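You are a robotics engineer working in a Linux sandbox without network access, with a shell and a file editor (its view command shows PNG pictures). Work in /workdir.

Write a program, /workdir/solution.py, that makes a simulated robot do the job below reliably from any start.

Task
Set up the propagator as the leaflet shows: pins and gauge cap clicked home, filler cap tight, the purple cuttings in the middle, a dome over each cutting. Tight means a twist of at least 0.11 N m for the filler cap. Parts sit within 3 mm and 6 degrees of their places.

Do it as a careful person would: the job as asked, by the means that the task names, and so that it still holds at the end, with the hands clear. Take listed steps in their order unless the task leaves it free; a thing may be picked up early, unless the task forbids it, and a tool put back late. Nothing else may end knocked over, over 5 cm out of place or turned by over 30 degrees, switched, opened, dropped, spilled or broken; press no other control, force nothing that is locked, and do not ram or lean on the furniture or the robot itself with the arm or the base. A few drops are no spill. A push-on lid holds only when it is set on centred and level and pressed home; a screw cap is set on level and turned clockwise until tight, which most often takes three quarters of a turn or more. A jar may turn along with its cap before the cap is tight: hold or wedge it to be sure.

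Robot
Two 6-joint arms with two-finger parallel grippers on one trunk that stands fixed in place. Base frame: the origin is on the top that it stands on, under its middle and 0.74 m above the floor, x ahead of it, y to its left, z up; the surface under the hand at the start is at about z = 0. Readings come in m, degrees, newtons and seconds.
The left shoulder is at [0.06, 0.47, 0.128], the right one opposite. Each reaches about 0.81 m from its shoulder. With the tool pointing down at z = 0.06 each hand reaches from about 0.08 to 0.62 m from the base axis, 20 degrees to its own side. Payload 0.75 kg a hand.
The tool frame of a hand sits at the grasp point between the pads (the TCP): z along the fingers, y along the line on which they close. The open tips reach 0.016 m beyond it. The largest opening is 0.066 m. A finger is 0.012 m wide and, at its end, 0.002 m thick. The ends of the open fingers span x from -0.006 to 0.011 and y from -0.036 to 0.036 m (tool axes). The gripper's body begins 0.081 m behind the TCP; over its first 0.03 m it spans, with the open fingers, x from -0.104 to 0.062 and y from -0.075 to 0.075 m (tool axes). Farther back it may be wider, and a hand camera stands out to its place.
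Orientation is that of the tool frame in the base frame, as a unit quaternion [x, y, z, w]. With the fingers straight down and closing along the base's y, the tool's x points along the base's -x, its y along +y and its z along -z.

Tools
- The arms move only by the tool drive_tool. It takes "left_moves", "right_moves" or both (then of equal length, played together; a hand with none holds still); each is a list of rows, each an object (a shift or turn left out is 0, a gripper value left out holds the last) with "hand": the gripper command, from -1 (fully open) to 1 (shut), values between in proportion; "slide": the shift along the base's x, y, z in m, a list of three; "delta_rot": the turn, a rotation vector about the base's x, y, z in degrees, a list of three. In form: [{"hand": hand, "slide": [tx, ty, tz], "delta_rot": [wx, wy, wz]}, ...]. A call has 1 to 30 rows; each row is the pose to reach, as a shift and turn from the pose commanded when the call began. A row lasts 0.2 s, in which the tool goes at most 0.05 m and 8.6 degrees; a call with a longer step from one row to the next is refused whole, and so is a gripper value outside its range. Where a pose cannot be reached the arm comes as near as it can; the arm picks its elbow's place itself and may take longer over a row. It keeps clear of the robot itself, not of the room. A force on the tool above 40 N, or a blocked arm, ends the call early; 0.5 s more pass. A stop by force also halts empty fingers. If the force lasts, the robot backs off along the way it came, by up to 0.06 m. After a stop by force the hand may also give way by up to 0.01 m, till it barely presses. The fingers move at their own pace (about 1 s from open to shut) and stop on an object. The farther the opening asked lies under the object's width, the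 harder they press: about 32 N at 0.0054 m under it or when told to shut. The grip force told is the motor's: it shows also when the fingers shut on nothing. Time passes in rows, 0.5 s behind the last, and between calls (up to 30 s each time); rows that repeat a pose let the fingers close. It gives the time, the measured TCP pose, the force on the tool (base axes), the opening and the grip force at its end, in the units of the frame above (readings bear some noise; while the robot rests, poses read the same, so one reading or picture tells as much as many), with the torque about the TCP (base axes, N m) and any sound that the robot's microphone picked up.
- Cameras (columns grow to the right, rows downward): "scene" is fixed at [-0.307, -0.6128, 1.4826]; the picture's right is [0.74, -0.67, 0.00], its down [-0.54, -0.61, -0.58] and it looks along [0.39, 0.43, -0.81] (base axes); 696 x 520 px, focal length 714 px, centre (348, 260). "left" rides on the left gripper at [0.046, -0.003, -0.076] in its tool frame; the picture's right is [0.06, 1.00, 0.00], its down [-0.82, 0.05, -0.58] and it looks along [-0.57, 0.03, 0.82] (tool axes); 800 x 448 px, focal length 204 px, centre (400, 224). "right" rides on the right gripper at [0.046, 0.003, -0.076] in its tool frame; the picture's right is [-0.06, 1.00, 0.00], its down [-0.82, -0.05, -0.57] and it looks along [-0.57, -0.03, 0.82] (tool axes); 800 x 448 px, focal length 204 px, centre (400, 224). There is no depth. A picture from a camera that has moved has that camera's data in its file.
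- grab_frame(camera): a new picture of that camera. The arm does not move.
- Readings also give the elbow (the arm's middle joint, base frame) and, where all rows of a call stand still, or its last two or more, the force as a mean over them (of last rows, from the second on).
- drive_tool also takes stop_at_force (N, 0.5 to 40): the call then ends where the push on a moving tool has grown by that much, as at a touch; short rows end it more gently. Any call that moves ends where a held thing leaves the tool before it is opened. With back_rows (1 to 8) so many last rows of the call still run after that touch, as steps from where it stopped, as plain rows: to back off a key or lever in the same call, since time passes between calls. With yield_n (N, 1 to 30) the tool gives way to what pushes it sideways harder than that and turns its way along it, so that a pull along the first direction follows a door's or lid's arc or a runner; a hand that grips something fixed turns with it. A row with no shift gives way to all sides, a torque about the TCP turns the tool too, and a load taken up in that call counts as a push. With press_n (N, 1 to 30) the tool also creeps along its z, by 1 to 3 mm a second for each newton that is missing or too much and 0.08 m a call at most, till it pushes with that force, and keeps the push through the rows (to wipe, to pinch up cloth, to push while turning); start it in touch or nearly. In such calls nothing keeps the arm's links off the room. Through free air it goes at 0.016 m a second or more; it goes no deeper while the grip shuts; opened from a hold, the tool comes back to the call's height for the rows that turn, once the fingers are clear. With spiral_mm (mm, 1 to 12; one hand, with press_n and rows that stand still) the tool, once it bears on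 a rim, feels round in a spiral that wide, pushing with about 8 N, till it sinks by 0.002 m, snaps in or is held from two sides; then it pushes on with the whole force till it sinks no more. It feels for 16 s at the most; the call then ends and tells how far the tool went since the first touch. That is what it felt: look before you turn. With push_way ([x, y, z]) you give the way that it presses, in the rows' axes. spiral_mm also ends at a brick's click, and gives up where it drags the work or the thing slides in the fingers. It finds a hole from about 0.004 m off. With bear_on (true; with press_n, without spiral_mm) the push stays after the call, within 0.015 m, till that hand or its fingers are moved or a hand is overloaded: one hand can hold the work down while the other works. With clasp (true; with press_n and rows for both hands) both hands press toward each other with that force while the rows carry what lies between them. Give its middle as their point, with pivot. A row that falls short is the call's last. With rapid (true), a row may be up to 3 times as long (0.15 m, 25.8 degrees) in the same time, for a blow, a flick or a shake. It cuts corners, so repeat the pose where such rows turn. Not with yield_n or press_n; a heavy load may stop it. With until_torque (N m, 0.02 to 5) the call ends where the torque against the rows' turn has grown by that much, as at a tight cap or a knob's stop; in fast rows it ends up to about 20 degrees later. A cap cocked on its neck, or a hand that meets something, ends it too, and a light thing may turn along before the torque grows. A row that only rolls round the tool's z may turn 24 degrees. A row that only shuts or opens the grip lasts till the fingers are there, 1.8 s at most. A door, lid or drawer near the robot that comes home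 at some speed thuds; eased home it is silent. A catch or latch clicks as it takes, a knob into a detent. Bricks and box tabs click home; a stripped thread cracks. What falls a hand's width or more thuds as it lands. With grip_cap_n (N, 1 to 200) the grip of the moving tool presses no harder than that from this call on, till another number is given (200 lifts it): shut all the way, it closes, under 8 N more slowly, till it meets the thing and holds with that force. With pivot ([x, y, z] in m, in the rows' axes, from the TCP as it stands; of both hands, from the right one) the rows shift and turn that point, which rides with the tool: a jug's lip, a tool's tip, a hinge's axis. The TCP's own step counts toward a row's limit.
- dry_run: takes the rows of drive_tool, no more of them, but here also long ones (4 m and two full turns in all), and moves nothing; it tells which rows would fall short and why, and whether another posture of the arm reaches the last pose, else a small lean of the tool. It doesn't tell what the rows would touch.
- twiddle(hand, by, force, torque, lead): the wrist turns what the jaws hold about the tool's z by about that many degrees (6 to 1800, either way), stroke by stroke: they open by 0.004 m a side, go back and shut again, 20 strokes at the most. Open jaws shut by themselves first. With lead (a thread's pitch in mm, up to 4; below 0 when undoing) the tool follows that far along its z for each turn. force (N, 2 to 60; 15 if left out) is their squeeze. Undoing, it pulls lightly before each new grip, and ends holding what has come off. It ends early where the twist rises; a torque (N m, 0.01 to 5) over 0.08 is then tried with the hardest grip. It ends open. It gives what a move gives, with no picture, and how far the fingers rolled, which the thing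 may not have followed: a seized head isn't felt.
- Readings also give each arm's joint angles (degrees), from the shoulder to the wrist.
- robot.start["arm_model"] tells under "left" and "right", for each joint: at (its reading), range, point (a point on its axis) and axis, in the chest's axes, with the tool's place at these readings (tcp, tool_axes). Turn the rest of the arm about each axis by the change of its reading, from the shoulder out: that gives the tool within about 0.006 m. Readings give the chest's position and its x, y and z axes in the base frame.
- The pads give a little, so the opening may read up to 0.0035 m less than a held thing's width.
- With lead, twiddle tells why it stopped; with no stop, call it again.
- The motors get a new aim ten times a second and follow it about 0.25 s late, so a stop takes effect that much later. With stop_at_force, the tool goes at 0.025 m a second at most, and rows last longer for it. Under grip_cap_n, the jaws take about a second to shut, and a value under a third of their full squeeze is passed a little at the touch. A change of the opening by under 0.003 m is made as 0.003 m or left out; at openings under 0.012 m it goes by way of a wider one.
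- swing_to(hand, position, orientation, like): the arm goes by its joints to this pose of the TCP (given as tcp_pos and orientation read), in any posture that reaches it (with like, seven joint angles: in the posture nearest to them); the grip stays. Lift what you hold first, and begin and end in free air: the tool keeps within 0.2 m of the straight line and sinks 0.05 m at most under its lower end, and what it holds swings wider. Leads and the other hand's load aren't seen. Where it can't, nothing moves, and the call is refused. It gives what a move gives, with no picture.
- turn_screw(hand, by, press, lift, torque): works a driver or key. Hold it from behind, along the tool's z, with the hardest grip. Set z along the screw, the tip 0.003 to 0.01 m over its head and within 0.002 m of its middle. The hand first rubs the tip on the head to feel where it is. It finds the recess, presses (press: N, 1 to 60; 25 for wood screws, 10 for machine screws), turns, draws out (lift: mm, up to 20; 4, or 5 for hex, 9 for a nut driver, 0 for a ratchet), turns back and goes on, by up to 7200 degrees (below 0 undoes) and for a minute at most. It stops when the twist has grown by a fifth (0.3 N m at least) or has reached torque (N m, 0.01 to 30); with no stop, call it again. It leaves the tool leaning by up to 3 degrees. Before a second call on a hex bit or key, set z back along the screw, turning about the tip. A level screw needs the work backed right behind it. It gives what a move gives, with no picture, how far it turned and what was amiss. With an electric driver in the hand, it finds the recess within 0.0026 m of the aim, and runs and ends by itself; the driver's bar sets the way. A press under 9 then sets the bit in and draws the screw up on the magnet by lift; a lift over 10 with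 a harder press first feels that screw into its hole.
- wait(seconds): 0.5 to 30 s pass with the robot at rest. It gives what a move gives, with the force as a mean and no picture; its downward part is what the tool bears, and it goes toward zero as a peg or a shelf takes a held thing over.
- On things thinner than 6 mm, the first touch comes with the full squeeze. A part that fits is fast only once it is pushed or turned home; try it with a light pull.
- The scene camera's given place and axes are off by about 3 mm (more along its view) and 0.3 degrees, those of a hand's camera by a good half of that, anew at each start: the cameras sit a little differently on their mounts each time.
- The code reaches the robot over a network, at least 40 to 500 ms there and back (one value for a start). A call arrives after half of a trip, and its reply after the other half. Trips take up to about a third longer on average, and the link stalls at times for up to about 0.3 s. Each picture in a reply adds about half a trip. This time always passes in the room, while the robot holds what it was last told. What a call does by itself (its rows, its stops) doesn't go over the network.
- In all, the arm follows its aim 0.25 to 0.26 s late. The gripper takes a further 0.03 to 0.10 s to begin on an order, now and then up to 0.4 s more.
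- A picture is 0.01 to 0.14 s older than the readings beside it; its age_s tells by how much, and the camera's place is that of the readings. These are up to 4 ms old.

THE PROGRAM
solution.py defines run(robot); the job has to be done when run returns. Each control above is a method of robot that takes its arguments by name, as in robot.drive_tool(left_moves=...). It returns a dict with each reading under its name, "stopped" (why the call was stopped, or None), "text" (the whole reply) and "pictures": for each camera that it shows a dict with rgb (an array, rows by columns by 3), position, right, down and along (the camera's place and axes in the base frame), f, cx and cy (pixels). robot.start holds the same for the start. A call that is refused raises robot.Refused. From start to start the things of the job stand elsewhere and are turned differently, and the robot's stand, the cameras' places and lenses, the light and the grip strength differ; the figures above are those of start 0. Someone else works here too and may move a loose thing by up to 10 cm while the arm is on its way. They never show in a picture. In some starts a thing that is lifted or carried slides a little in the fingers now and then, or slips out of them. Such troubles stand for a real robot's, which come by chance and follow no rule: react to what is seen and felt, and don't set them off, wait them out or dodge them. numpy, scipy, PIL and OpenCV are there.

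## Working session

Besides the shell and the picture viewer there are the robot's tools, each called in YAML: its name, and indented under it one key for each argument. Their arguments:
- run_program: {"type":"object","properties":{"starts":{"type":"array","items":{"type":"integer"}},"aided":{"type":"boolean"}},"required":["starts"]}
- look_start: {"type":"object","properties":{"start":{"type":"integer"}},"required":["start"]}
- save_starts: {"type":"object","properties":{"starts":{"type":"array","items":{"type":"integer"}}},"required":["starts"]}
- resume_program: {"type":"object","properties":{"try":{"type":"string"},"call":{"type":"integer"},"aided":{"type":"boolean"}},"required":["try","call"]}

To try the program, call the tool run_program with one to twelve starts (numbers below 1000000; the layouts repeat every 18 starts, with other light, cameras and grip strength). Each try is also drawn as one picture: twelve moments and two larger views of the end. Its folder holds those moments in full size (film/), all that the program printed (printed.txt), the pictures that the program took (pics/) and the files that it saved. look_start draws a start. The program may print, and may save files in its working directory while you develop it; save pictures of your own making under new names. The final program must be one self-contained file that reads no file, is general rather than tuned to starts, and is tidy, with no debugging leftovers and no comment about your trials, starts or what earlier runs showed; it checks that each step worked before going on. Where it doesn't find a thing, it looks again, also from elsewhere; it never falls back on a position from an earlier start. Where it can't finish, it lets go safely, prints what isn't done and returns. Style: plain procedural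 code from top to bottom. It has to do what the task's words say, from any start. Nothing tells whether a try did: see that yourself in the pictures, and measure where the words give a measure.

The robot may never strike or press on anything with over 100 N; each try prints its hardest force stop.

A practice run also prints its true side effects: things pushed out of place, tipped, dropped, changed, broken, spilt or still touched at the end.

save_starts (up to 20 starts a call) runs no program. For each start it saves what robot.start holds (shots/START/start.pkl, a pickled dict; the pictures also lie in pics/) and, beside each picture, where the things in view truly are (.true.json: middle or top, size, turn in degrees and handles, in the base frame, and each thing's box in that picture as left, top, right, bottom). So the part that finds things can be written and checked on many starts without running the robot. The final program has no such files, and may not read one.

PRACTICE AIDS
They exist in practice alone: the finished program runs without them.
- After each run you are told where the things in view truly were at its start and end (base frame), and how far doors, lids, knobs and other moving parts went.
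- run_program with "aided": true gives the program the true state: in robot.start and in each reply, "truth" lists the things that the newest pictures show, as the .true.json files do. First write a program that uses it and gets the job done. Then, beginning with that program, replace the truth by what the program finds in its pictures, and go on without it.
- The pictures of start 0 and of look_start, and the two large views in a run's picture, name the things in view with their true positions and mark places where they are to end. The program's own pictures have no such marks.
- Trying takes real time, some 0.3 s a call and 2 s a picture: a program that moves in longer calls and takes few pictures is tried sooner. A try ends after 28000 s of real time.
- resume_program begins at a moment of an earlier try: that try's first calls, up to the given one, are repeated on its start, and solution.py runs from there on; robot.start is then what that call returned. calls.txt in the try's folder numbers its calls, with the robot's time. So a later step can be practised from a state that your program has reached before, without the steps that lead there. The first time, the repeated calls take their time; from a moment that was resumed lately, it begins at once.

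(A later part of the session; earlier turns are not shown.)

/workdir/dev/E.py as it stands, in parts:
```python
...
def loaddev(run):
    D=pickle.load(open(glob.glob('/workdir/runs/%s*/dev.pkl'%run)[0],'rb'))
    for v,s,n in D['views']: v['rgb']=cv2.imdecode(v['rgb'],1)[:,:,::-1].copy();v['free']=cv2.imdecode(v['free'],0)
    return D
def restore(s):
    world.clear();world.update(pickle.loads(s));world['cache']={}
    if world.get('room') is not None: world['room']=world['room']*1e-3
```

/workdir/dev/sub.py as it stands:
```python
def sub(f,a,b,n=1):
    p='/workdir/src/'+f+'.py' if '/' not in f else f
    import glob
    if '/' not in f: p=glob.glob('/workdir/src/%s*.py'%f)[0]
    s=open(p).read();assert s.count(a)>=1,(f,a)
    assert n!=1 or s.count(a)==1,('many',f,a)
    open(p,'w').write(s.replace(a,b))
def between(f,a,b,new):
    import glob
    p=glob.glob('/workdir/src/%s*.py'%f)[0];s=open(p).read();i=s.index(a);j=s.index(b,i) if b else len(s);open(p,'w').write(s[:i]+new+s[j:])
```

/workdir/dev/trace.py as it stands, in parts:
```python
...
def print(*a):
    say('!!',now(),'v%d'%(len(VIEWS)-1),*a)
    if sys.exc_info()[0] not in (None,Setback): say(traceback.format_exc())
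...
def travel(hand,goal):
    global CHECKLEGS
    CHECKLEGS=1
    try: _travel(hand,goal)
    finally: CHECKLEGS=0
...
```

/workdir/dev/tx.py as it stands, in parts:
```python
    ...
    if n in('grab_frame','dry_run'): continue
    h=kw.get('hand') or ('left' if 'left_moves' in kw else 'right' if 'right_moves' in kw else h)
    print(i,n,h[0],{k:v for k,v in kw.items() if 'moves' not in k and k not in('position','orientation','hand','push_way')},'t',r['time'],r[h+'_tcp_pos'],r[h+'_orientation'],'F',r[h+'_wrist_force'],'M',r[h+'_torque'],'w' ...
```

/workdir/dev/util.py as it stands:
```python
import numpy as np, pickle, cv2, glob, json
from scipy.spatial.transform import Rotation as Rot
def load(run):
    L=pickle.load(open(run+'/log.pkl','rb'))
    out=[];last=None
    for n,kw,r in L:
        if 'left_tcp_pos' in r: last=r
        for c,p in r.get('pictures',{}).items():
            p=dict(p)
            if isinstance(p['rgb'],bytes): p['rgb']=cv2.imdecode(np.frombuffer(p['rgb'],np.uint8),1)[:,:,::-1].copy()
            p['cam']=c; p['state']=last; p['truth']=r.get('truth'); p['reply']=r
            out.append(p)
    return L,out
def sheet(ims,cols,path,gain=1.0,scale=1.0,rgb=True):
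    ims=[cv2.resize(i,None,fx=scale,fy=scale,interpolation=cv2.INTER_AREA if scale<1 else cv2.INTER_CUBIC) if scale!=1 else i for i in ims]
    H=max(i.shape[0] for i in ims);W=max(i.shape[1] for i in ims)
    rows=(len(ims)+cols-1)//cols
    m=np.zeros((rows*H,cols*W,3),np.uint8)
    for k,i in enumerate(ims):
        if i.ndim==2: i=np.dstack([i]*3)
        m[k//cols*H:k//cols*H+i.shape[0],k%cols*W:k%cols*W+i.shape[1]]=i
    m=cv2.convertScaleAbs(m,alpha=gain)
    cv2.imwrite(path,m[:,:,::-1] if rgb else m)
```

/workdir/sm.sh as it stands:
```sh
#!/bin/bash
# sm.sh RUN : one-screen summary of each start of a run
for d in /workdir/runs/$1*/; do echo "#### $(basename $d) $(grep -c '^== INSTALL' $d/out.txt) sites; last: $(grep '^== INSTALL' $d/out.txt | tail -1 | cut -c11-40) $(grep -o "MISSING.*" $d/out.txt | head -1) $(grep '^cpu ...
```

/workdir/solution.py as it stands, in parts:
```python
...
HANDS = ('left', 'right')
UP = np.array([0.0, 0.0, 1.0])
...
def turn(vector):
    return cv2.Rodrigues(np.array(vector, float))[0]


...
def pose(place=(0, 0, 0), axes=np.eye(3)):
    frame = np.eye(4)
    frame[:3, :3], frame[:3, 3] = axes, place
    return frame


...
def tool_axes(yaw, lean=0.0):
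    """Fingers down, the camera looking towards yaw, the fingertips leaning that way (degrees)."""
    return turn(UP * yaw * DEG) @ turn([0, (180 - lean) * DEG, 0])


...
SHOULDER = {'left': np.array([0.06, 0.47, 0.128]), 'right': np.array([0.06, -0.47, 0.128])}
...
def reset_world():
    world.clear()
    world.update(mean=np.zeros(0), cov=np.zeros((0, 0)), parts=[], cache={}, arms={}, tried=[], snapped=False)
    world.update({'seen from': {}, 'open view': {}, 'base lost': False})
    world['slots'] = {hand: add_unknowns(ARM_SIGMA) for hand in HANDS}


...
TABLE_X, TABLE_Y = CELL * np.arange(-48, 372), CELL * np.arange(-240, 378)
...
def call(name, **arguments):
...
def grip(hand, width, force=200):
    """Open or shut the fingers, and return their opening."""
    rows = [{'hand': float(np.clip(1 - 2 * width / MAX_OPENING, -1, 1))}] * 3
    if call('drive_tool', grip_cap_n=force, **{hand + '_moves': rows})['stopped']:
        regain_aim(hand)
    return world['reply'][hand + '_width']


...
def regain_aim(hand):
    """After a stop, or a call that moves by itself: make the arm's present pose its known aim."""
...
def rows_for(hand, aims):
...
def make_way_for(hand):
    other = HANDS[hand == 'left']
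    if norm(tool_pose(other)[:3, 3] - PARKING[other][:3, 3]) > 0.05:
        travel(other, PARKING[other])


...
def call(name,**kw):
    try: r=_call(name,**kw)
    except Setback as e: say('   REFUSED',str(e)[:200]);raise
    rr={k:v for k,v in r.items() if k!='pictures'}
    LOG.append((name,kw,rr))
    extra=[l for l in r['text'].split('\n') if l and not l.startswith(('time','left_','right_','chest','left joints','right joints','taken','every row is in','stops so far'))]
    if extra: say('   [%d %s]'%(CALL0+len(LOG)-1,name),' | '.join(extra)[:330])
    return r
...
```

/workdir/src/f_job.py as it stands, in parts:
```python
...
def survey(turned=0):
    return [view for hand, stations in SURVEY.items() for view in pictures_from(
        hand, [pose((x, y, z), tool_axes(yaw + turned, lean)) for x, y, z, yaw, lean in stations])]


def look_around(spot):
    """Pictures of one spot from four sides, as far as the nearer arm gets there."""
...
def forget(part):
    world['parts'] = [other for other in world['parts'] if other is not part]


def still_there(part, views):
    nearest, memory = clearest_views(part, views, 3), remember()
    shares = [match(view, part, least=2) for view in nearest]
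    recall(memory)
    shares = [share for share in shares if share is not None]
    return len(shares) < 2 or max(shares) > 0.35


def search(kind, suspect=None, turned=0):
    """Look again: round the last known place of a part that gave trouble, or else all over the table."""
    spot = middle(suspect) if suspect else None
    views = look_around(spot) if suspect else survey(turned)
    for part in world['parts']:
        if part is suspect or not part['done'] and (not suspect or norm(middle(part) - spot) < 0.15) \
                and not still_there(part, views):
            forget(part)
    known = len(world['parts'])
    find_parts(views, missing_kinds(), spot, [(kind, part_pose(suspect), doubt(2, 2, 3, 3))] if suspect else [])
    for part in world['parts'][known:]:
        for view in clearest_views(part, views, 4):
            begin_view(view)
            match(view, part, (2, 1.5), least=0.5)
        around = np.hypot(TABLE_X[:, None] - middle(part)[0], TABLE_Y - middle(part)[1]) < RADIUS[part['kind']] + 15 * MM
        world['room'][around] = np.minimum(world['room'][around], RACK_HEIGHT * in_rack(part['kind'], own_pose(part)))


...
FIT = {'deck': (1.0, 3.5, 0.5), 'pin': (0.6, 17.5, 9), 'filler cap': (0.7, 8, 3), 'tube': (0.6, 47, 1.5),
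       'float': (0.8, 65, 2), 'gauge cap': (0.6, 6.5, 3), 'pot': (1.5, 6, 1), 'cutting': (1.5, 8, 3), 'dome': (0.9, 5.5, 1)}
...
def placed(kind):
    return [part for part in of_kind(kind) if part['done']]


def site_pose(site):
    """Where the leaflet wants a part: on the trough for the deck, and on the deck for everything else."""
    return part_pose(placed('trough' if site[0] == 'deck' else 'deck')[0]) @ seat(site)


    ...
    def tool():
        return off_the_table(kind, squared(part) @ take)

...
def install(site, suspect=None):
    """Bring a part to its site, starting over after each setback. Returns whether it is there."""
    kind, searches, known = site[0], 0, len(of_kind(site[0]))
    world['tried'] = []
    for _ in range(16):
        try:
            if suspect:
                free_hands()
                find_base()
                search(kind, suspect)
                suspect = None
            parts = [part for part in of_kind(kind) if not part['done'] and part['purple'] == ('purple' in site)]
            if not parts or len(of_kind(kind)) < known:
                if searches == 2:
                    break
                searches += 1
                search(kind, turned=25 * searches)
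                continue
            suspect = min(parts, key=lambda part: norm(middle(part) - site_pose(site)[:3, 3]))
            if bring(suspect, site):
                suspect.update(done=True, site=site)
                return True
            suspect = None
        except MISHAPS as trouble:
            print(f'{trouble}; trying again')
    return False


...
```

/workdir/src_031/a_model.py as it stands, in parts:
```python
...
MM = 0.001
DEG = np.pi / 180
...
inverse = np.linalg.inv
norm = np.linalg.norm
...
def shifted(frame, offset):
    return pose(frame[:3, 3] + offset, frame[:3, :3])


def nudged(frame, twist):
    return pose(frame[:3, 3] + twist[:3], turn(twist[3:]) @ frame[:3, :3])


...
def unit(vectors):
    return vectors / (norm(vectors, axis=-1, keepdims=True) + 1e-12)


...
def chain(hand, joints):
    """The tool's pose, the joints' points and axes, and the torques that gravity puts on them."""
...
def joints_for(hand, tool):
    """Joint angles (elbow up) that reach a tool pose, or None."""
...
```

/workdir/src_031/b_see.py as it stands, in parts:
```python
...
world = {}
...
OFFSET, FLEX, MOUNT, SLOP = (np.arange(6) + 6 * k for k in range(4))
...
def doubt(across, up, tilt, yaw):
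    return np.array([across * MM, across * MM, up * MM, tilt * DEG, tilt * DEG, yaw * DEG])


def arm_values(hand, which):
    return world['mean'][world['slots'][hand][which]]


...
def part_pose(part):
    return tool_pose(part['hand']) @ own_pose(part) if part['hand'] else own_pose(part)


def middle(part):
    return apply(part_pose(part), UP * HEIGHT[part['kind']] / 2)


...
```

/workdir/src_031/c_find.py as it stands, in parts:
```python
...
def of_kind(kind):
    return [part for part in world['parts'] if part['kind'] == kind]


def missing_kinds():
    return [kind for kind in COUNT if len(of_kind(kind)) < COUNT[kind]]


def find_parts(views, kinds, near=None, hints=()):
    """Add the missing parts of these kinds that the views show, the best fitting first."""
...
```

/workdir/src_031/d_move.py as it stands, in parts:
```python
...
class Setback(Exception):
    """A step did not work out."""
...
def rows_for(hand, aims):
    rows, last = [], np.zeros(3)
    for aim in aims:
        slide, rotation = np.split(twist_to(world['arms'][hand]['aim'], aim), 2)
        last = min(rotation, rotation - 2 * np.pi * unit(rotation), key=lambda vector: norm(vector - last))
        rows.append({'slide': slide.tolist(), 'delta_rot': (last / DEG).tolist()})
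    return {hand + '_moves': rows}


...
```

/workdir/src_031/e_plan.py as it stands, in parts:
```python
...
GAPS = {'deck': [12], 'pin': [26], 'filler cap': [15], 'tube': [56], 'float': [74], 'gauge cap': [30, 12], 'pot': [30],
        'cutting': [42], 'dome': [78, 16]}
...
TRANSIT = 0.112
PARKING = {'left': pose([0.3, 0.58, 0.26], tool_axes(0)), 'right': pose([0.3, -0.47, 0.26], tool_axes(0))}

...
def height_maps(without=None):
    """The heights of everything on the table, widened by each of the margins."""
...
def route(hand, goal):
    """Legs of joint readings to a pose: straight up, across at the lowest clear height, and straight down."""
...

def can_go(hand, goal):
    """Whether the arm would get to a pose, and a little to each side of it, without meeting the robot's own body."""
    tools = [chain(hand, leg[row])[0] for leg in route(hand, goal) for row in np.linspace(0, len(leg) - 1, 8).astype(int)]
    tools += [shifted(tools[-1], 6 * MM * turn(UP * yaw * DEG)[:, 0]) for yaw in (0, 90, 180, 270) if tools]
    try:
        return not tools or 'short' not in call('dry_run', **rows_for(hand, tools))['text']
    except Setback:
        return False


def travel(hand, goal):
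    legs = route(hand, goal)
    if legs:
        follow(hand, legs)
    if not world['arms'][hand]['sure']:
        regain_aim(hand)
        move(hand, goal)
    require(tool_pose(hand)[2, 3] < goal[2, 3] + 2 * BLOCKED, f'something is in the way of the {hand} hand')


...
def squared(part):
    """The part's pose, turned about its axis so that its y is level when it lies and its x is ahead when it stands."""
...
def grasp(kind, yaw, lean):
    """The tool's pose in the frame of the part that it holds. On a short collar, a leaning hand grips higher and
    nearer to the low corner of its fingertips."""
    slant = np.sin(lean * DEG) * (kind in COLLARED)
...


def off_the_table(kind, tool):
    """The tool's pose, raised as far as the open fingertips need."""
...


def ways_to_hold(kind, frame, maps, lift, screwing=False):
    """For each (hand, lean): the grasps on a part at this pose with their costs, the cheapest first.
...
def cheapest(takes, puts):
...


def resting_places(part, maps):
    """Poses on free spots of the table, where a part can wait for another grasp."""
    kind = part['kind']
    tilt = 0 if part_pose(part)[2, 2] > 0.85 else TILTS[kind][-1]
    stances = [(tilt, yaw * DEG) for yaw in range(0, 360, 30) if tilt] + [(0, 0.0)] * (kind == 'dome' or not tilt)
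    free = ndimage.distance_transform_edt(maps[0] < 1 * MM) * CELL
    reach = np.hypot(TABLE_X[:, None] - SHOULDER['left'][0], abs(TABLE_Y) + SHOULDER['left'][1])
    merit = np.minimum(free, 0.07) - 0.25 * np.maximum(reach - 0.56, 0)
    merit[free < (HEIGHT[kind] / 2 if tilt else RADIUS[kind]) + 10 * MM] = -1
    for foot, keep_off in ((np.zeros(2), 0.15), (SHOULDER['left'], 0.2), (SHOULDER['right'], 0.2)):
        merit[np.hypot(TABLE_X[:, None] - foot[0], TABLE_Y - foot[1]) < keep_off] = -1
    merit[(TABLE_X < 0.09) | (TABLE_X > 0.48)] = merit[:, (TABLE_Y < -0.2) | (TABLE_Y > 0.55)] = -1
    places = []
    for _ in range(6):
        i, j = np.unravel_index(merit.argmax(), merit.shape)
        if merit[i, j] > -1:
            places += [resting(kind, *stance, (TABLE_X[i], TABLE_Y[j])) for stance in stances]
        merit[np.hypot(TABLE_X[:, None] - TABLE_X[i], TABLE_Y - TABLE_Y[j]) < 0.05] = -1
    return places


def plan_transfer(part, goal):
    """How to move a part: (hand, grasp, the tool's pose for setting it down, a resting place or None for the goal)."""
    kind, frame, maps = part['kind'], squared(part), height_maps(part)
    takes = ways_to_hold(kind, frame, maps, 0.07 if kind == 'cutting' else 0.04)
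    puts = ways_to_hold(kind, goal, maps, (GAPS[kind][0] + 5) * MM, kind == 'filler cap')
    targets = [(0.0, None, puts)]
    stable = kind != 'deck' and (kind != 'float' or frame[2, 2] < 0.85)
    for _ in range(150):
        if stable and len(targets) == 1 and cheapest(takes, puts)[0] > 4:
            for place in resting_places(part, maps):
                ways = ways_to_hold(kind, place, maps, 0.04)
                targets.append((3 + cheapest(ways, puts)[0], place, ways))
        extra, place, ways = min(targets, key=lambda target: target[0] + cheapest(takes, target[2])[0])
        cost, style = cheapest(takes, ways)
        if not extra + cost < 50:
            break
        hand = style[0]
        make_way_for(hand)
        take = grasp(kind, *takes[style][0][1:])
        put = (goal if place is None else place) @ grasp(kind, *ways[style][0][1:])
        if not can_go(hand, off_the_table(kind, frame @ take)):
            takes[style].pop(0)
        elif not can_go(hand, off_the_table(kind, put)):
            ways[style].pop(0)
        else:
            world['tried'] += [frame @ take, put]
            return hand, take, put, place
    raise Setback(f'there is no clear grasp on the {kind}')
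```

```bash
cd /workdir; ./sm.sh 032 6; echo; awk '/INSTALL \(.cutting., 29/{f=1} f' runs/032_start39/out.txt | cut -c1-200 | head -24; echo; awk '/INSTALL \(.dome., 87/{f=1} f' runs/032_start40/out.txt | cut -c1-200 | head -60
```

```text
#### 032_start38 19 sites; last:  ('dome', 87, 18.6) MISSING [] cpu 136.4
  BLOCKED 238 [-0.2, -4.2, -2.8]
  BLOCKED 251 [-0.2, 3.4, -1.4]
!! 399 v68 the filler cap is tight: 0.54 N m after 550 degrees
!! 538 v93 the pot is not where it was; trying again
#### 032_start39 14 sites; last:  ('cutting', 29, -8.2, 'purple MISSING [] cpu 372.93
   [107 drive_tool] stopped in row 6 (left hand): the held thing left the tool; the commanded pose is now the measured one
!! 108 v29 the left arm did not get through; trying again
  BLOCKED 294 [-1.2, -1.1, -2.2]
!! 418 v71 the filler cap is tight: 0.31 N m after 540 degrees
!! 697 v123 the pot is not where it was; trying again
!! 966 v148 there is no clear grasp on the cutting; trying again
#### 032_start40 18 sites; last:  ('dome', 29, 18.6) MISSING [] cpu 173.8
!! 456 v73 the filler cap is tight: 0.34 N m after 550 degrees
   [477 drive_tool] stopped in row 5 (right hand): the held thing left the tool; the commanded pose is now the measured one
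!! 478 v76 the right arm did not get through; trying again
   [1110 drive_tool] stopped in row 5 (left hand): the held thing left the tool; the commanded pose is now the measured one
!! 1111 v192 the left arm did not get through; trying again
!! 1300 v252 the dome cannot be put in its place
#### 032_start42 19 sites; last:  ('dome', 87, 18.6) MISSING [] cpu 143.57
  BLOCKED 266 [1.7, 1.2, -1.6]
!! 398 v65 the filler cap is tight: 0.41 N m after 550 degrees
  BLOCKED 436 [-4.4, -5.4, -3.7]
!! 615 v103 the pot is not where it was; trying again
#### 032_start44 19 sites; last:  ('dome', 87, 18.6) MISSING [] cpu 169.39
!! 400 v66 the filler cap is tight: 0.47 N m after 550 degrees
  BLOCKED 467 [-2.3, -2.9, -3.7]
!! 795 v145 the cutting has shifted in the fingers; trying again
  LEG 796 left [-23.34  20.    20.  ]
!! 972 v180 the dome is not where it was; trying again
#### 032_start63 19 sites; last:  ('dome', 87, 18.6) MISSING [] cpu 140.41
!! 408 v67 the filler cap is tight: 0.36 N m after 570 degrees

== INSTALL ('cutting', 29, -8.2, 'purple')
   [824 dry_run] left hand would fall short: row 13, 14, 15, 16, 17, 18, 19, 20 (row 13: the arm would meet the robot's body; short by 0.009 m and 0.0 degrees; no clear posture reaches the last pose f
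   [825 dry_run] left hand would fall short: row 15, 16, 17, 18, 19, 20 (row 15: the arm would meet the robot's body; short by 0.004 m and 0.0 degrees; no clear posture reaches the last pose from here
   [826 dry_run] left hand would fall short: row 13, 14, 15, 16, 17, 18, 19, 20 (row 13: the arm would meet the robot's body; short by 0.009 m and 0.0 degrees; no clear posture reaches the last pose f
   [827 dry_run] left hand would fall short: row 13, 14, 15, 16, 17, 18, 19, 20 (row 13: the arm would meet the robot's body; short by 0.009 m and 0.0 degrees; no clear posture reaches the last pose f
   [828 dry_run] left hand would fall short: row 13, 14, 15, 16, 17, 18, 19, 20 (row 13: the arm would meet the robot's body; short by 0.009 m and 0.0 degrees; no clear posture reaches the last pose f
   [829 dry_run] left hand would fall short: row 13, 14, 15, 16, 17, 18, 19, 20 (row 13: the arm would meet the robot's body; short by 0.011 m and 0.0 degrees; no clear posture reaches the last pose f
   [830 dry_run] left hand would fall short: row 13, 14, 15, 16, 17, 18, 19, 20 (row 13: the arm would meet the robot's body; short by 0.011 m and 0.0 degrees; no clear posture reaches the last pose f
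   [831 dry_run] left hand would fall short: row 13, 14, 15, 16, 17, 18, 19, 20 (row 13: the arm would meet the robot's body; short by 0.011 m and 0.0 degrees; no clear posture reaches the last pose f
   [832 dry_run] left hand would fall short: row 13, 14, 15, 16, 17, 18, 19, 20 (row 13: the arm would meet the robot's body; short by 0.011 m and 0.0 degrees; no clear posture reaches the last pose f
   [833 dry_run] left hand would fall short: row 13, 14, 15, 16, 17, 18, 19, 20 (row 13: the arm would meet the robot's body; short by 0.009 m and 0.0 degrees; no clear posture reaches the last pose f
   [834 dry_run] left hand would fall short: row 19 (row 19: the arm would meet the robot's body; short by 0.004 m and 0.0 degrees; another posture of the arm reaches the last pose)
   [835 dry_run] left hand would fall short: row 13, 14, 15, 16, 17, 18, 19, 20 (row 13: the arm would meet the robot's body; short by 0.009 m and 0.0 degrees; no clear posture reaches the last pose f
   [836 dry_run] left hand would fall short: row 13, 14, 15, 16, 17, 18, 19, 20 (row 13: the arm would meet the robot's body; short by 0.013 m and 0.0 degrees; no clear posture reaches the last pose f
   [837 dry_run] left hand would fall short: row 13, 14, 15, 16, 17, 18, 19, 20 (row 13: the arm would meet the robot's body; short by 0.011 m and 0.0 degrees; no clear posture reaches the last pose f
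   [838 dry_run] left hand would fall short: row 16, 19, 20 (row 16: the arm would meet the robot's body; short by 0.007 m and 0.0 degrees; no clear posture reaches the last pose from here; it does wi
   [839 dry_run] left hand would fall short: row 13, 14, 15, 16, 17, 18, 19, 20 (row 13: the arm would meet the robot's body; short by 0.01 m and 0.0 degrees; no clear posture reaches the last pose fr
   [840 dry_run] left hand would fall short: row 13, 14, 15, 16, 17, 18, 19, 20 (row 13: the arm would meet the robot's body; short by 0.011 m and 0.0 degrees; no clear posture reaches the last pose f
   [841 dry_run] left hand would fall short: row 13, 14, 15, 16, 19 (row 13: the arm would meet the robot's body; short by 0.004 m and 0.0 degrees; another posture of the arm reaches the last pose)
   [842 dry_run] left hand would fall short: row 13, 14, 15, 16, 17, 18, 19, 20 (row 13: the arm would meet the robot's body; short by 0.007 m and 0.0 degrees; no clear posture reaches the last pose f
   [843 dry_run] left hand would fall short: row 13, 14, 15, 16, 17, 18, 19, 20 (row 13: the arm would meet the robot's body; short by 0.011 m and 0.0 degrees; no clear posture reaches the last pose f
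   [844 dry_run] left hand would fall short: row 13, 14, 15, 16, 17, 18, 19, 20 (row 13: the arm would meet the robot's body; short by 0.011 m and 0.0 degrees; no clear posture reaches the last pose f
   [845 dry_run] left hand would fall short: row 13, 14, 15, 16, 17, 18, 19, 20 (row 13: the arm would meet the robot's body; short by 0.011 m and 0.0 degrees; no clear posture reaches the last pose f
   [846 dry_run] left hand would fall short: row 13, 14, 15, 16, 17, 18, 19, 20 (row 13: the arm would meet the robot's body; short by 0.009 m and 0.0 degrees; no clear posture reaches the last pose f
```

```bash
cd /workdir; grep -h "PLAN.*cutting" runs/028_start21/out.txt runs/027_start3/out.txt runs/032_start39/out.txt| cut -c1-140; grep -c dry_run runs/028_start21/out.txt runs/027_start3/out.txt; grep "\[8\(24\|25\|34\|38\|41\) dry" runs/032_start39/out.txt | cut -c100-420; echo; awk '/INSTALL \(.dome., 29/{f=1} f' runs/032_start40/out.txt | grep -v "^cpu\|end_share" | cut -c1-200 | head -40
```

```text
PLAN 845 v155 cutting@[320 443  53] left take yaw0 tilt0 put yaw-57 tilt0 
PLAN 884 v163 cutting@[386 441  53] left take yaw0 tilt0 put yaw-71 tilt0 
PLAN 934 v171 cutting@[183 447  50] left take yaw-15 tilt14 put yaw-42 tilt14 
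PLAN 973 v179 cutting@[452 438  53] left take yaw-45 tilt0 put yaw-86 tilt0 
PLAN 725 v131 cutting@[320 444  53] left take yaw0 tilt0 put yaw-57 tilt0 
PLAN 764 v139 cutting@[387 441  53] left take yaw0 tilt0 put yaw-72 tilt0 
PLAN 803 v147 cutting@[182 447  51] left take yaw0 tilt14 put yaw-42 tilt14 
PLAN 899 v176 cutting@[182 447  50] left take yaw0 tilt14 put yaw-42 tilt14 
PLAN 995 v205 cutting@[182 446  50] left take yaw0 tilt14 put yaw-42 tilt14 
PLAN 749 v135 cutting@[320 444  53] left take yaw-15 tilt1 put yaw-26 tilt0 
PLAN 787 v142 cutting@[387 441  53] left take yaw0 tilt0 put yaw-72 tilt0 
runs/028_start21/out.txt:10
runs/027_start3/out.txt:0
uld meet the robot's body; short by 0.009 m and 0.0 degrees; no clear posture reaches the last pose from here)
 the robot's body; short by 0.004 m and 0.0 degrees; no clear posture reaches the last pose from here; it does with the tool turned by [-7.0, 13.0, 0.0] degrees about the base axes)
hort by 0.004 m and 0.0 degrees; another posture of the arm reaches the last pose)
 body; short by 0.007 m and 0.0 degrees; no clear posture reaches the last pose from here; it does with the tool turned by [-10.0, 11.0, 0.0] degrees about the base axes)
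 robot's body; short by 0.004 m and 0.0 degrees; another posture of the arm reaches the last pose)

== INSTALL ('dome', 29, 18.6)
PLAN 1091 v189 dome@[427  11  46] left take yaw-74 tilt14 put yaw-45 tilt15 
  shut 12.7 10.8
  v192 held dome [0.52, 0.49, 0.93]  [0.9 0.2 3.9] [-0.   0.3 -0. ]
  lined 1108 v192 [ 0.97  0.71 80.62]
   [1110 drive_tool] stopped in row 5 (left hand): the held thing left the tool; the commanded pose is now the measured one
!! 1111 v192 the left arm did not get through; trying again
SEARCH 1111 v193 dome {}
  after search ['dome@[348 198 116]', 'dome@[497 284  46]', 'dome@[348 140 117]'] ['dome']
SEARCH 1124 v197 dome {'turned': 25}
  after search ['dome@[348 198 116]', 'dome@[497 284  46]', 'dome@[348 140 117]'] ['dome']
SEARCH 1212 v225 dome {'turned': 50}
  after search ['dome@[348 198 116]', 'dome@[497 284  46]', 'dome@[348 140 117]'] ['dome']
!! 1300 v252 the dome cannot be put in its place
CHECKPOINT end 1303
```

```bash
cd /workdir; grep -A8 "PLAN 803" runs/027_start3/out.txt | cut -c1-260; cat dev/shim.py | head -60; cd dev; export OPENBLAS_NUM_THREADS=1; cat > t58.py <<'E'
from E import *
D=loaddev('032_start39');restore(D['cps'][823] if 823 in D['cps'] else D['cps'][[k for k in D['cps'] if k<830][-1]])
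p=min(of_kind('cutting'),key=lambda p:middle(p)[0]);print(middle(p));maps=height_maps(p);F=squared(p)
W=ways_to_hold('cutting',F,maps,.07)
for s,w in W.items(): print(s,' '.join('%d:%.0f'%(y,c) for c,y,l in w))
for lean in (0,-15,-30,-42):
  for yaw in (0,):
    j=joints_for('left',F@grasp('cutting',yaw,lean));print(lean,yaw,j/DEG)
print(arm_values('left',OFFSET)/DEG)
E
python t58.py
```

```text
PLAN 803 v147 cutting@[182 447  51] left take yaw0 tilt14 put yaw-42 tilt14 
  v147 see cutting [-1, -1, -1] FAIL [0. 0. 0.] [0. 0. 0.]
!! 807 v147 the cutting is not where it was; trying again
SEARCH 809 v148 cutting {}
cpu find_parts 0.66
  after search ['cutting@[329 225  93]', 'cutting@[326 283  93]', 'cutting@[452 438  53]'] ['cutting']
SEARCH 809 v148 cutting {'turned': 25}
cpu find_parts 7.61
  after search ['cutting@[329 225  93]', 'cutting@[326 283  93]', 'cutting@[453 438  53]', 'cutting@[182 447  50]'] []


# ======== dev shim
import pickle, time, traceback, os
LOG=[];OUT=[]
def say(*a): OUT.append(' '.join(str(np.round(x,2)) if isinstance(x,(np.ndarray,float)) else str(x) for x in a))
np.set_printoptions(suppress=True,linewidth=200)
_call=call
def call(name,**kw):
    try: r=_call(name,**kw)
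    except Setback as e: say('   REFUSED',str(e)[:200]);raise
    rr={k:v for k,v in r.items() if k!='pictures'}
    LOG.append((name,kw,rr))
    extra=[l for l in r['text'].split('\n') if l and not l.startswith(('time','left_','right_','chest','left joints','right joints','taken','every row is in','stops so far'))]
    if extra: say('   [%d %s]'%(CALL0+len(LOG)-1,name),' | '.join(extra)[:330])
    return r
CALL0=0
VIEWS=[]
def snapshot(): return pickle.dumps({k:v for k,v in world.items() if k not in('robot','cache','room','reply','views','maps','open view')})
_look=look
def look(hand):
    v=_look(hand);close_view();v['n']=len(VIEWS);VIEWS.append([v,None,CALL0+len(LOG)-1]);return v
def close_view(): pass
_match=match
QUIET=[0]
def match(view,part=None,*a,**k):
    s=_match(view,part,*a,**k)
    if not QUIET[0] and 'n' in view and view['n']<len(VIEWS) and VIEWS[view['n']][0] is view: VIEWS[view['n']][1]=snapshot()
    return s
def quiet(name):
    f=globals()[name]
    def g(*a,**k):
        QUIET[0]+=1;t=time.process_time()
        try: return f(*a,**k)
        finally: QUIET[0]-=1;say('cpu',name,time.process_time()-t) if not QUIET[0] else 0
    globals()[name]=g
for n in ('understand','find_parts'): quiet(n)
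def checkpoint(tag):
    n=CALL0+len(LOG)-1;say('CHECKPOINT',tag,n)
    w={k:v for k,v in world.items() if k not in('robot','cache','reply','views','maps')};w['open view']={h:dict(v,rgb=None) for h,v in w['open view'].items()};w['room']=None if w['room'] is None else (w['room']*1e3).astype(np.int16)
    CPS[n]=pickle.dumps(w)
CPS={}
def dump():
    vs=[(dict(v,rgb=cv2.imencode('.jpg',v['rgb'][:,:,::-1],[1,98,cv2.IMWRITE_JPEG_SAMPLING_FACTOR,cv2.IMWRITE_JPEG_SAMPLING_FACTOR_444])[1],free=cv2.imencode('.png',v['free'])[1]),s,n) for v,s,n in VIEWS]
    pickle.dump(dict(log=LOG,views=vs,cps=CPS,moves=MOVES),open('dev.pkl','wb'));open('out.txt','w').write('\n'.join(OUT)+'\n')
def fix_racked():
    for p in world['parts']:
        F=own_pose(p)
        if p['kind']=='cutting' and not p['done'] and F[2,2]>.9: set_part(p,pose([*F[:2,3],.005*(abs(F[1,3]-.43)<.01)]),doubt(1,.3,1,1))
[0.18 0.45 0.05]
('left', 0) -165:0 -15:1 -30:1 15:1 30:1 45:1 -135:1 -150:1 150:1 0:1 60:2 -90:2 90:2 -45:3 -60:3 -75:3 75:3 -105:3 -120:3 105:3 120:3 135:3
('left', 15) -165:1 -135:1 -150:1 -30:2 -120:2 135:2 -60:3 -75:3 60:3 -90:3 75:3 90:3 -105:3 105:3 120:4 -45:6 45:6 -15:12 30:12 0:34 15:34
('left', -15) 0:1 15:1 -15:1 -30:1 30:1 45:1 -165:1 -180:1 -45:2 60:2 -60:4 -75:4 -90:4 75:4 -105:4 90:4 -120:4 105:4 150:4 120:7 -150:7 -135:27 135:27
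('left', 30) -135:1 -150:1 105:2 -105:2 120:2 -120:2 -75:4 -90:4 90:4 75:13 60:21 -60:25 30:33 45:49
('left', -30) 0:1 15:1 -15:2 30:2 45:2 -30:2 -45:2 -60:2 -75:2 60:2 75:2 90:4 105:4 -90:7 -105:28 -120:29 120:37 -150:45 -135:52
('left', 42) -135:2 105:3 -105:3 -120:3 -90:4 120:4 -75:7 90:7 75:35 -60:47 60:49 45:61
('left', -42) 0:2 15:2 30:2 45:2 60:3 75:3 -15:5 -60:5 -75:5 90:5 105:8 -90:14 -45:38 -105:42 120:45 -30:46 -120:54 -135:62
('left', 50) -105:3 -120:3 105:5 -90:5 -75:8 90:14 75:44 -60:49 60:61 45:62
('left', -50) 0:2 15:2 30:3 45:3 60:3 75:3 90:5 -75:8 105:8 -90:23 -60:37 -15:47 -105:52 120:56 -30:62 -45:62 -120:62 -135:62
0 0 [-10.53 -37.06 156.54  -0.16  60.45 -10.45]
-15 0 [ -7.44 -22.51 149.22  -2.22  68.13  -6.32]
-30 0 [ -5.85  -9.08 142.31  -3.13  76.6   -4.27]
-42 0 [ -5.09   1.15 137.24  -3.54  83.45  -3.29]
[ 0.69 -0.01 -0.58 -1.06  0.57 -0.9 ]
```

```bash
cd /workdir/dev; export OPENBLAS_NUM_THREADS=1; cat > t59.py <<'E'
from E import *
import re
D=loaddev('032_start39');restore(D['cps'][823]);L=D['log']
aim=world['arms']['left']['aim'];o=[]
for n in range(824,966):
    name,kw,r=L[n]
    if name!='dry_run': continue
    row=kw['left_moves'][-5] if 'left_moves' in kw else None
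    if row is None: o.append('R');continue
    T=nudged(aim,np.r_[row['slide'],np.array(row['delta_rot'])*DEG]);z=T[:3,2];y=T[:3,1]
    yaw=np.arctan2(-y[0],y[1])/DEG;lean=np.arcsin(z[:2]@[np.cos(yaw*DEG),np.sin(yaw*DEG)])/DEG
    m=re.search(r'row ([\d, ]+) \(row (\d+): (.*?); short by ([\d.]+) m and ([\d.]+)',r['text'])
    o.append((round(lean/5)*5,round(yaw),len(kw['left_moves']),m and (m[1].replace(', ',','),m[4])))
for x in sorted(o,key=lambda x:x[:2]):
    if abs(x[1])<50 or x[3] is None or len(x[3][0])<9: print(x)
print(T[:3,3])
E
python t59.py
```

```text
(-50, -2, 20, ('19', '0.009'))
(-50, 13, 20, ('14,15,16,17,18,19,20', '0.008'))
(-50, 28, 20, ('14,15,16,17,18,19,20', '0.012'))
(-50, 43, 20, ('14,15,16,17,18,19,20', '0.01'))
(-40, -47, 20, ('14,15,16,17,18,19,20', '0.006'))
(-40, -32, 20, ('14,15,16,17,18,19,20', '0.005'))
(-40, -17, 20, ('15,16,17,18,19,20', '0.019'))
(-40, -2, 20, ('19', '0.008'))
(-40, 13, 20, ('14,15,16,17,18,19,20', '0.008'))
(-40, 28, 20, ('14,15,16,17,18,19,20', '0.012'))
(-40, 43, 20, ('14,15,16,17,18,19,20', '0.012'))
(-30, -47, 20, ('13,14,15,16,17,18,19,20', '0.008'))
(-30, -32, 20, ('13,14,15,16,17,18,19,20', '0.006'))
(-30, -17, 20, ('14,15,16,17,18,19,20', '0.011'))
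(-30, -2, 20, ('19', '0.007'))
(-30, 13, 20, ('13,14,15,16,17,18,19,20', '0.008'))
(-30, 28, 20, ('13,14,15,16,17,18,19,20', '0.011'))
(-30, 43, 20, ('13,14,15,16,17,18,19,20', '0.01'))
(-15, -47, 20, ('13,14,15,16,17,18,19,20', '0.009'))
(-15, -32, 20, ('13,14,15,16,17,18,19,20', '0.007'))
(-15, -17, 20, ('13,14,15,16,19', '0.004'))
(-15, -2, 20, ('19', '0.004'))
(-15, 13, 20, ('13,14,15,16,17,18,19,20', '0.009'))
(-15, 28, 20, ('13,14,15,16,17,18,19,20', '0.011'))
(-15, 43, 20, ('13,14,15,16,17,18,19,20', '0.011'))
(0, -47, 20, ('13,14,15,16,17,18,19,20', '0.009'))
(0, -32, 20, ('13,14,15,16,17,18,19,20', '0.009'))
(0, -17, 20, ('15,16,17,18,19,20', '0.004'))
(0, -2, 20, ('16,19,20', '0.007'))
(0, 13, 20, ('13,14,15,16,17,18,19,20', '0.009'))
(0, 28, 20, ('13,14,15,16,17,18,19,20', '0.011'))
(0, 43, 20, ('13,14,15,16,17,18,19,20', '0.011'))
(15, -47, 20, ('13,14,15,16,17,18,19,20', '0.01'))
(15, -32, 20, ('13,14,15,16,17,18,19,20', '0.009'))
(15, -17, 20, ('15,16,17,18,19,20', '0.01'))
(15, -2, 20, ('16,17,18,19,20', '0.022'))
(15, 13, 20, ('14,15,16,17,18,19,20', '0.009'))
(15, 28, 20, ('13,14,15,16,17,18,19,20', '0.01'))
(15, 43, 20, ('13,14,15,16,17,18,19,20', '0.01'))
(30, 28, 20, ('12,13,14,15,16,17,18,19,20', '0.005'))
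(30, 43, 20, ('13,14,15,16,17,18,19,20', '0.02'))
[0.18 0.44 0.06]
```

```bash
cd /workdir; cat src/[a-z]_*.py > solution.py; cat >> solution.py <<'E'

def run(robot):
    reset_world();world.update(robot=robot, room=np.zeros((len(TABLE_X), len(TABLE_Y))));call('wait',seconds=.5)
    for h in HANDS: regain_aim(h)
    make_way_for('left')
    def nearest(bearing,yaw,lean,z,hand=None):
        way=turn(UP*bearing*DEG)[:,0];rs=np.arange(.2,.08,-.004)[:30]
        tools=[pose(SHOULDER['left']*[1,1,0]+way*r+UP*z,tool_axes(bearing+yaw,lean)) for r in rs]
        rows=rows_for('left',tools)
        if hand is not None:
            for r in rows['left_moves']: r['hand']=hand
        t=call('dry_run',**rows)['text'];import re
        m=re.search(r'row (\d+): ([^;]*)',t)
        return '%3d%s'%(rs[int(m[1])-1]*1e3,'b' if 'body' in m[2] else 'x') if m else ' ok '
    for w,hv in ((.066,None),(.066,.5),(.0435,None),(.02,None)):
        grip('left',w)
        for lean in (0,-30):
            print(w,hv,lean,[nearest(-10,yaw,lean,.055,hv) for yaw in (-90,-45,-15,0,15,45,90)])
    grip('left',.0435)
    for z in (.01,.055,.09):
        print('z',z,[nearest(b,0,-30,z) for b in (-110,-90,-68,-45,-22,0,22,45)])
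E
```

```text
(no output)
```

run_program:
  starts: [39]
  aided: true

```text
start 39: the program ran to its end; ended at 35 s after 89 calls; force stops 0; side effects: none; picture: runs/033_start39/film.png
truly, at the start (base frame, m): propagator trough middle [0.329, 0.196, 0.03], turned -87.0 degrees; propagator deck middle [0.207, 0.195, 0.013], turned -92.0 degrees; wick pot middle [0.431, 0.107, 0.02], turned -37.0 degrees; green cutting middle [0.321, 0.443, 0.055], turned 87.0 degrees; plant dome middle [0.418, 0.329, 0.046], turned -70.0 degrees; wick pot middle [0.164, -0.04, 0.02], turned -133.0 degrees; purple cutting middle [0.183, 0.446, 0.05], turned 136.0 degrees; plant dome middle [0.447, 0.213, 0.046], turned -177.0 degrees; wick pot middle [0.457, -0.203, 0.02], turned 40.0 degrees; purple cutting middle [0.387, 0.44, 0.055], turned -113.0 degrees; plant dome middle [0.527, -0.117, 0.046], turned -99.0 degrees; wick pot middle [0.332, -0.051, 0.02], turned -32.0 degrees; green cutting middle [0.453, 0.437, 0.055], turned -33.0 degrees; plant dome middle [0.476, -0.018, 0.046], turned -96.0 degrees; gauge tube middle [0.379, -0.202, 0.036], turned 8.0 degrees; gauge float middle [0.403, -0.132, 0.048], turned 90.0 degrees
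truly, at the end (base frame, m): propagator trough middle [0.329, 0.196, 0.03], turned -87.0 degrees; propagator deck middle [0.207, 0.195, 0.013], turned -92.0 degrees; wick pot middle [0.431, 0.107, 0.02], turned -37.0 degrees; green cutting middle [0.321, 0.443, 0.055], turned 87.0 degrees; plant dome middle [0.418, 0.329, 0.046], turned -70.0 degrees; wick pot middle [0.164, -0.04, 0.02], turned -133.0 degrees; purple cutting middle [0.183, 0.446, 0.05], turned 136.0 degrees; plant dome middle [0.447, 0.213, 0.046], turned -177.0 degrees; wick pot middle [0.457, -0.203, 0.02], turned 40.0 degrees; purple cutting middle [0.387, 0.44, 0.055], turned -113.0 degrees; plant dome middle [0.527, -0.117, 0.046], turned -99.0 degrees; wick pot middle [0.332, -0.051, 0.02], turned -32.0 degrees; green cutting middle [0.453, 0.437, 0.055], turned -33.0 degrees; plant dome middle [0.476, -0.018, 0.046], turned -96.0 degrees; gauge tube middle [0.379, -0.202, 0.036], turned 8.0 degrees; gauge float middle [0.403, -0.132, 0.048], turned 90.0 degrees
0.066 None 0 ['159b', '159b', '131b', '123b', '131b', '151b', '163b']
0.066 None -30 ['163b', '143b', '131b', '123b', '127b', '139b', '159b']
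0.066 0.5 0 ['159b', '159b', '131b', '123b', '131b', '151b', '163b']
0.066 0.5 -30 ['163b', '143b', '131b', '123b', '127b', '139b', '159b']
0.0435 None 0 ['151b', '151b', '131b', '123b', '131b', '143b', '151b']
0.0435 None -30 ['151b', '139b', '131b', '123b', '123b', '131b', '147b']
0.02 None 0 ['139b', '139b', '131b', '123b', '127b', '135b', '139b']
0.02 None -30 ['143b', '131b', '127b', '123b', '123b', '127b', '135b']
z 0.01 ['111b', '107b', '107b', '115b', '115b', '111b', '115b', '115b']
z 0.055 ['123b', '123b', '119b', '127b', '127b', '123b', '127b', '127b']
z 0.09 ['123b', '123b', '119b', '127b', '127b', '123b', '127b', '127b']
```

```bash
cd /workdir/dev; export OPENBLAS_NUM_THREADS=1; cat > p6.py <<'E'
from sub import *
between('e_','def can_go(hand, goal):','def travel(hand, goal):','''def can_go(hand, goal, leeway=6 * MM):
    """Whether the arm would get to a pose without meeting the robot's own body, even this much nearer to it."""
    try:
        legs = route(hand, towards_body(goal, leeway))
        tools = [chain(hand, leg[row])[0] for leg in legs for row in np.linspace(0, len(leg) - 1, 8).astype(int)]
        return not tools or 'short' not in call('dry_run', **rows_for(hand, tools))['text']
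    except Setback:
        return False


''')
sub('e_','def can_go(hand, goal,','''def towards_body(tool, by):
    ways = (FEET - tool[:3, 3]) * [1, 1, 0]
    return shifted(tool, by * unit(min(ways, key=norm)))


def can_go(hand, goal,''')
sub('e_','''PARKING = {''','''FEET = np.array([np.zeros(3), *SHOULDER.values()])
# Near the robot's body a part may have to be taken with less leeway, or even off its middle: leeway, shift and cost.
SQUEEZES = [(6 * MM, 0, 0), (2 * MM, 0, 1.5), (2 * MM, -3.5 * MM, 4), (2 * MM, -7 * MM, 8)]
PARKING = {''')
sub('e_',"for foot, keep_off in ((np.zeros(2), 0.15), (SHOULDER['left'], 0.2), (SHOULDER['right'], 0.2)):","for foot, keep_off in zip(FEET, (0.15, 0.2, 0.2)):")
between('e_','def plan_transfer(part, goal):',None,'''def try_grasp(hand, tool):
    """The least shift off the robot's body with which the arm gets to a pose, and its cost; or None."""
    def works(leeway, shift, _):
        return can_go(hand, tool, leeway + shift)

    if works(*SQUEEZES[0]):
        return SQUEEZES[0][1:]
    if works(*SQUEEZES[-1]):
        return next((squeeze for squeeze in SQUEEZES[1:-1] if works(*squeeze)), SQUEEZES[-1])[1:]


def plan_transfer(part, goal):
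    """How to move a part: (hand, grasp, the tool's pose for setting it down, a resting place or None for the goal)."""
    kind, frame, maps = part['kind'], squared(part), height_maps(part)
    takes = ways_to_hold(kind, frame, maps, 0.07 if kind == 'cutting' else 0.04)
    puts = ways_to_hold(kind, goal, maps, (GAPS[kind][0] + 5) * MM, kind == 'filler cap')
    targets, shifts = [(0.0, None, puts)], {}
    stable = kind != 'deck' and (kind != 'float' or frame[2, 2] < 0.85)
    for _ in range(300):
        if stable and len(targets) == 1 and cheapest(takes, puts)[0] > 4:
            for place in resting_places(part, maps):
                ways = ways_to_hold(kind, place, maps, 0.04)
                targets.append((3 + cheapest(ways, puts)[0], place, ways))
        extra, place, ways = min(targets, key=lambda target: target[0] + cheapest(takes, target[2])[0])
        cost, style = cheapest(takes, ways)
        if not extra + cost < 50:
            break
        hand, (cost, yaw, lean) = style[0], takes[style][0]
        make_way_for(hand)
        take = frame @ grasp(kind, yaw, lean)
        put = (goal if place is None else place) @ grasp(kind, *ways[style][0][1:])
        if (hand, yaw, lean) not in shifts:
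            takes[style].pop(0)
            squeeze = try_grasp(hand, off_the_table(kind, take))
            if squeeze:
                shifts[hand, yaw, lean] = squeeze[0]
                takes[style] = sorted(takes[style] + [(cost + squeeze[1], yaw, lean)])
        elif can_go(hand, off_the_table(kind, put)):
            world['tried'] += [take, put]
            return hand, inverse(frame) @ towards_body(take, shifts[hand, yaw, lean]), put, place
        else:
            ways[style].pop(0)
    raise Setback(f'there is no clear grasp on the {kind}')
''')
between('f_','def search(kind, suspect=None, turned=0):',"    for part in world['parts'][known:]:",'''def search(site, suspect=None, turned=0):
    """Look again: round the last known place of a part that gave trouble, or else all over the table.
    A part that has slipped out may also have dropped into its site."""
    kind, spot = site[0], middle(suspect) if suspect else None
    views = look_around(spot) if suspect else survey(turned)
    for part in world['parts']:
        if part is suspect or not part['done'] and (not suspect or norm(middle(part) - spot) < 0.15) \\
                and not still_there(part, views):
            forget(part)
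    known = len(world['parts'])
    hints = [(kind, part_pose(suspect), doubt(2, 2, 3, 3))] if suspect else []
    for height in (0, FIT[kind][2]) if placed('deck') else ():
        hints.append((kind, shifted(site_pose(site), UP * height * MM), doubt(1, 2, 3, 1)))
    find_parts(views, missing_kinds(), spot, hints)
''')
sub('f_',"search(kind, suspect)","search(site, suspect)")
sub('f_',"search(kind, turned=25 * searches)","search(site, turned=25 * searches)")
sub('f_',"    world['tried'] = []\n","    world.update(tried=[], snapped=False)\n")
E
python p6.py; grep -n "search\|can_go" trace.py | cut -c1-260; grep -n -A12 "^def run" trace.py | cut -c1-200; grep CHECK ../runs/032_start40/out.txt | tail -3;  grep CHECK ../runs/032_start39/out.txt | tail -3
```

```text
24:wrap('search',lambda *a,**k:say('SEARCH',now(),'v%d'%len(VIEWS),a[0],k),lambda r,*a,**k:say('  after search',[pp(p) for p in world['parts'] if p['kind']==a[0]],missing_kinds()))
53:def run(robot):
54-    global CALL0
55-    LOG.append(('start',{},{}));t=time.process_time()
56-    try:
57-        if RESUME:
58-            CALL0=RESUME[1];world.update(pickle.loads(pickle.load(open(glob.glob('/workdir/runs/%s*/dev.pkl'%RESUME[0])[0],'rb'))['cps'][CALL0]))
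59-            world.update(robot=robot,reply=robot.start,cache={},snapped=False,room=world['room']*1e-3);world['base lost']=False;world.setdefault('tried',[]);call('wait',seconds=.5)
60-        else: prepare(robot)
61-        if STOP: del SITES[STOP:]
62-        assemble();STOP or check_domes();withdraw();_print('ALL DONE')
63-    except Setback as e: print(e);withdraw()
64-    except Exception: say(traceback.format_exc());_print(traceback.format_exc()[-120:])
65-    checkpoint('end');say('cpu',time.process_time()-t);dump()
CHECKPOINT ('dome', -29, 18.6) 1045
CHECKPOINT ('dome', 29, 18.6) 1089
CHECKPOINT end 1303
CHECKPOINT ('cutting', -29, -8.2, 'purple') 785
CHECKPOINT ('cutting', 29, -8.2, 'purple') 823
CHECKPOINT end 3337
```

```bash
cd /workdir; ls; cat mk.sh; wc -l src/*.py; ls runs | tail -20
```

```text
dev
mk.sh
o.sh
pics
runs
shots
sm.sh
solution.py
src
src_028
src_030
src_031
start0
v
#!/bin/bash
# mk.sh [python lines]  -> dev solution.py
cd /workdir; cat src/[a-z]_*.py dev/shim.py dev/trace.py > solution.py; for l in "$@"; do echo "$l" >> solution.py; done; python -c "import ast;ast.parse(open('solution.py').read())"
  245 src/a_model.py
  400 src/b_see.py
  329 src/c_find.py
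  176 src/d_move.py
  252 src/e_plan.py
  561 src/f_job.py
 1963 total
030_start32
030_start34
030_start35
030_start36
030_start45
030_start49
031_start36
031_start37
031_start51
031_start59
031_start61
031_start66
032_start38
032_start39
032_start40
032_start42
032_start44
032_start63
033_start39
good_028.py
```

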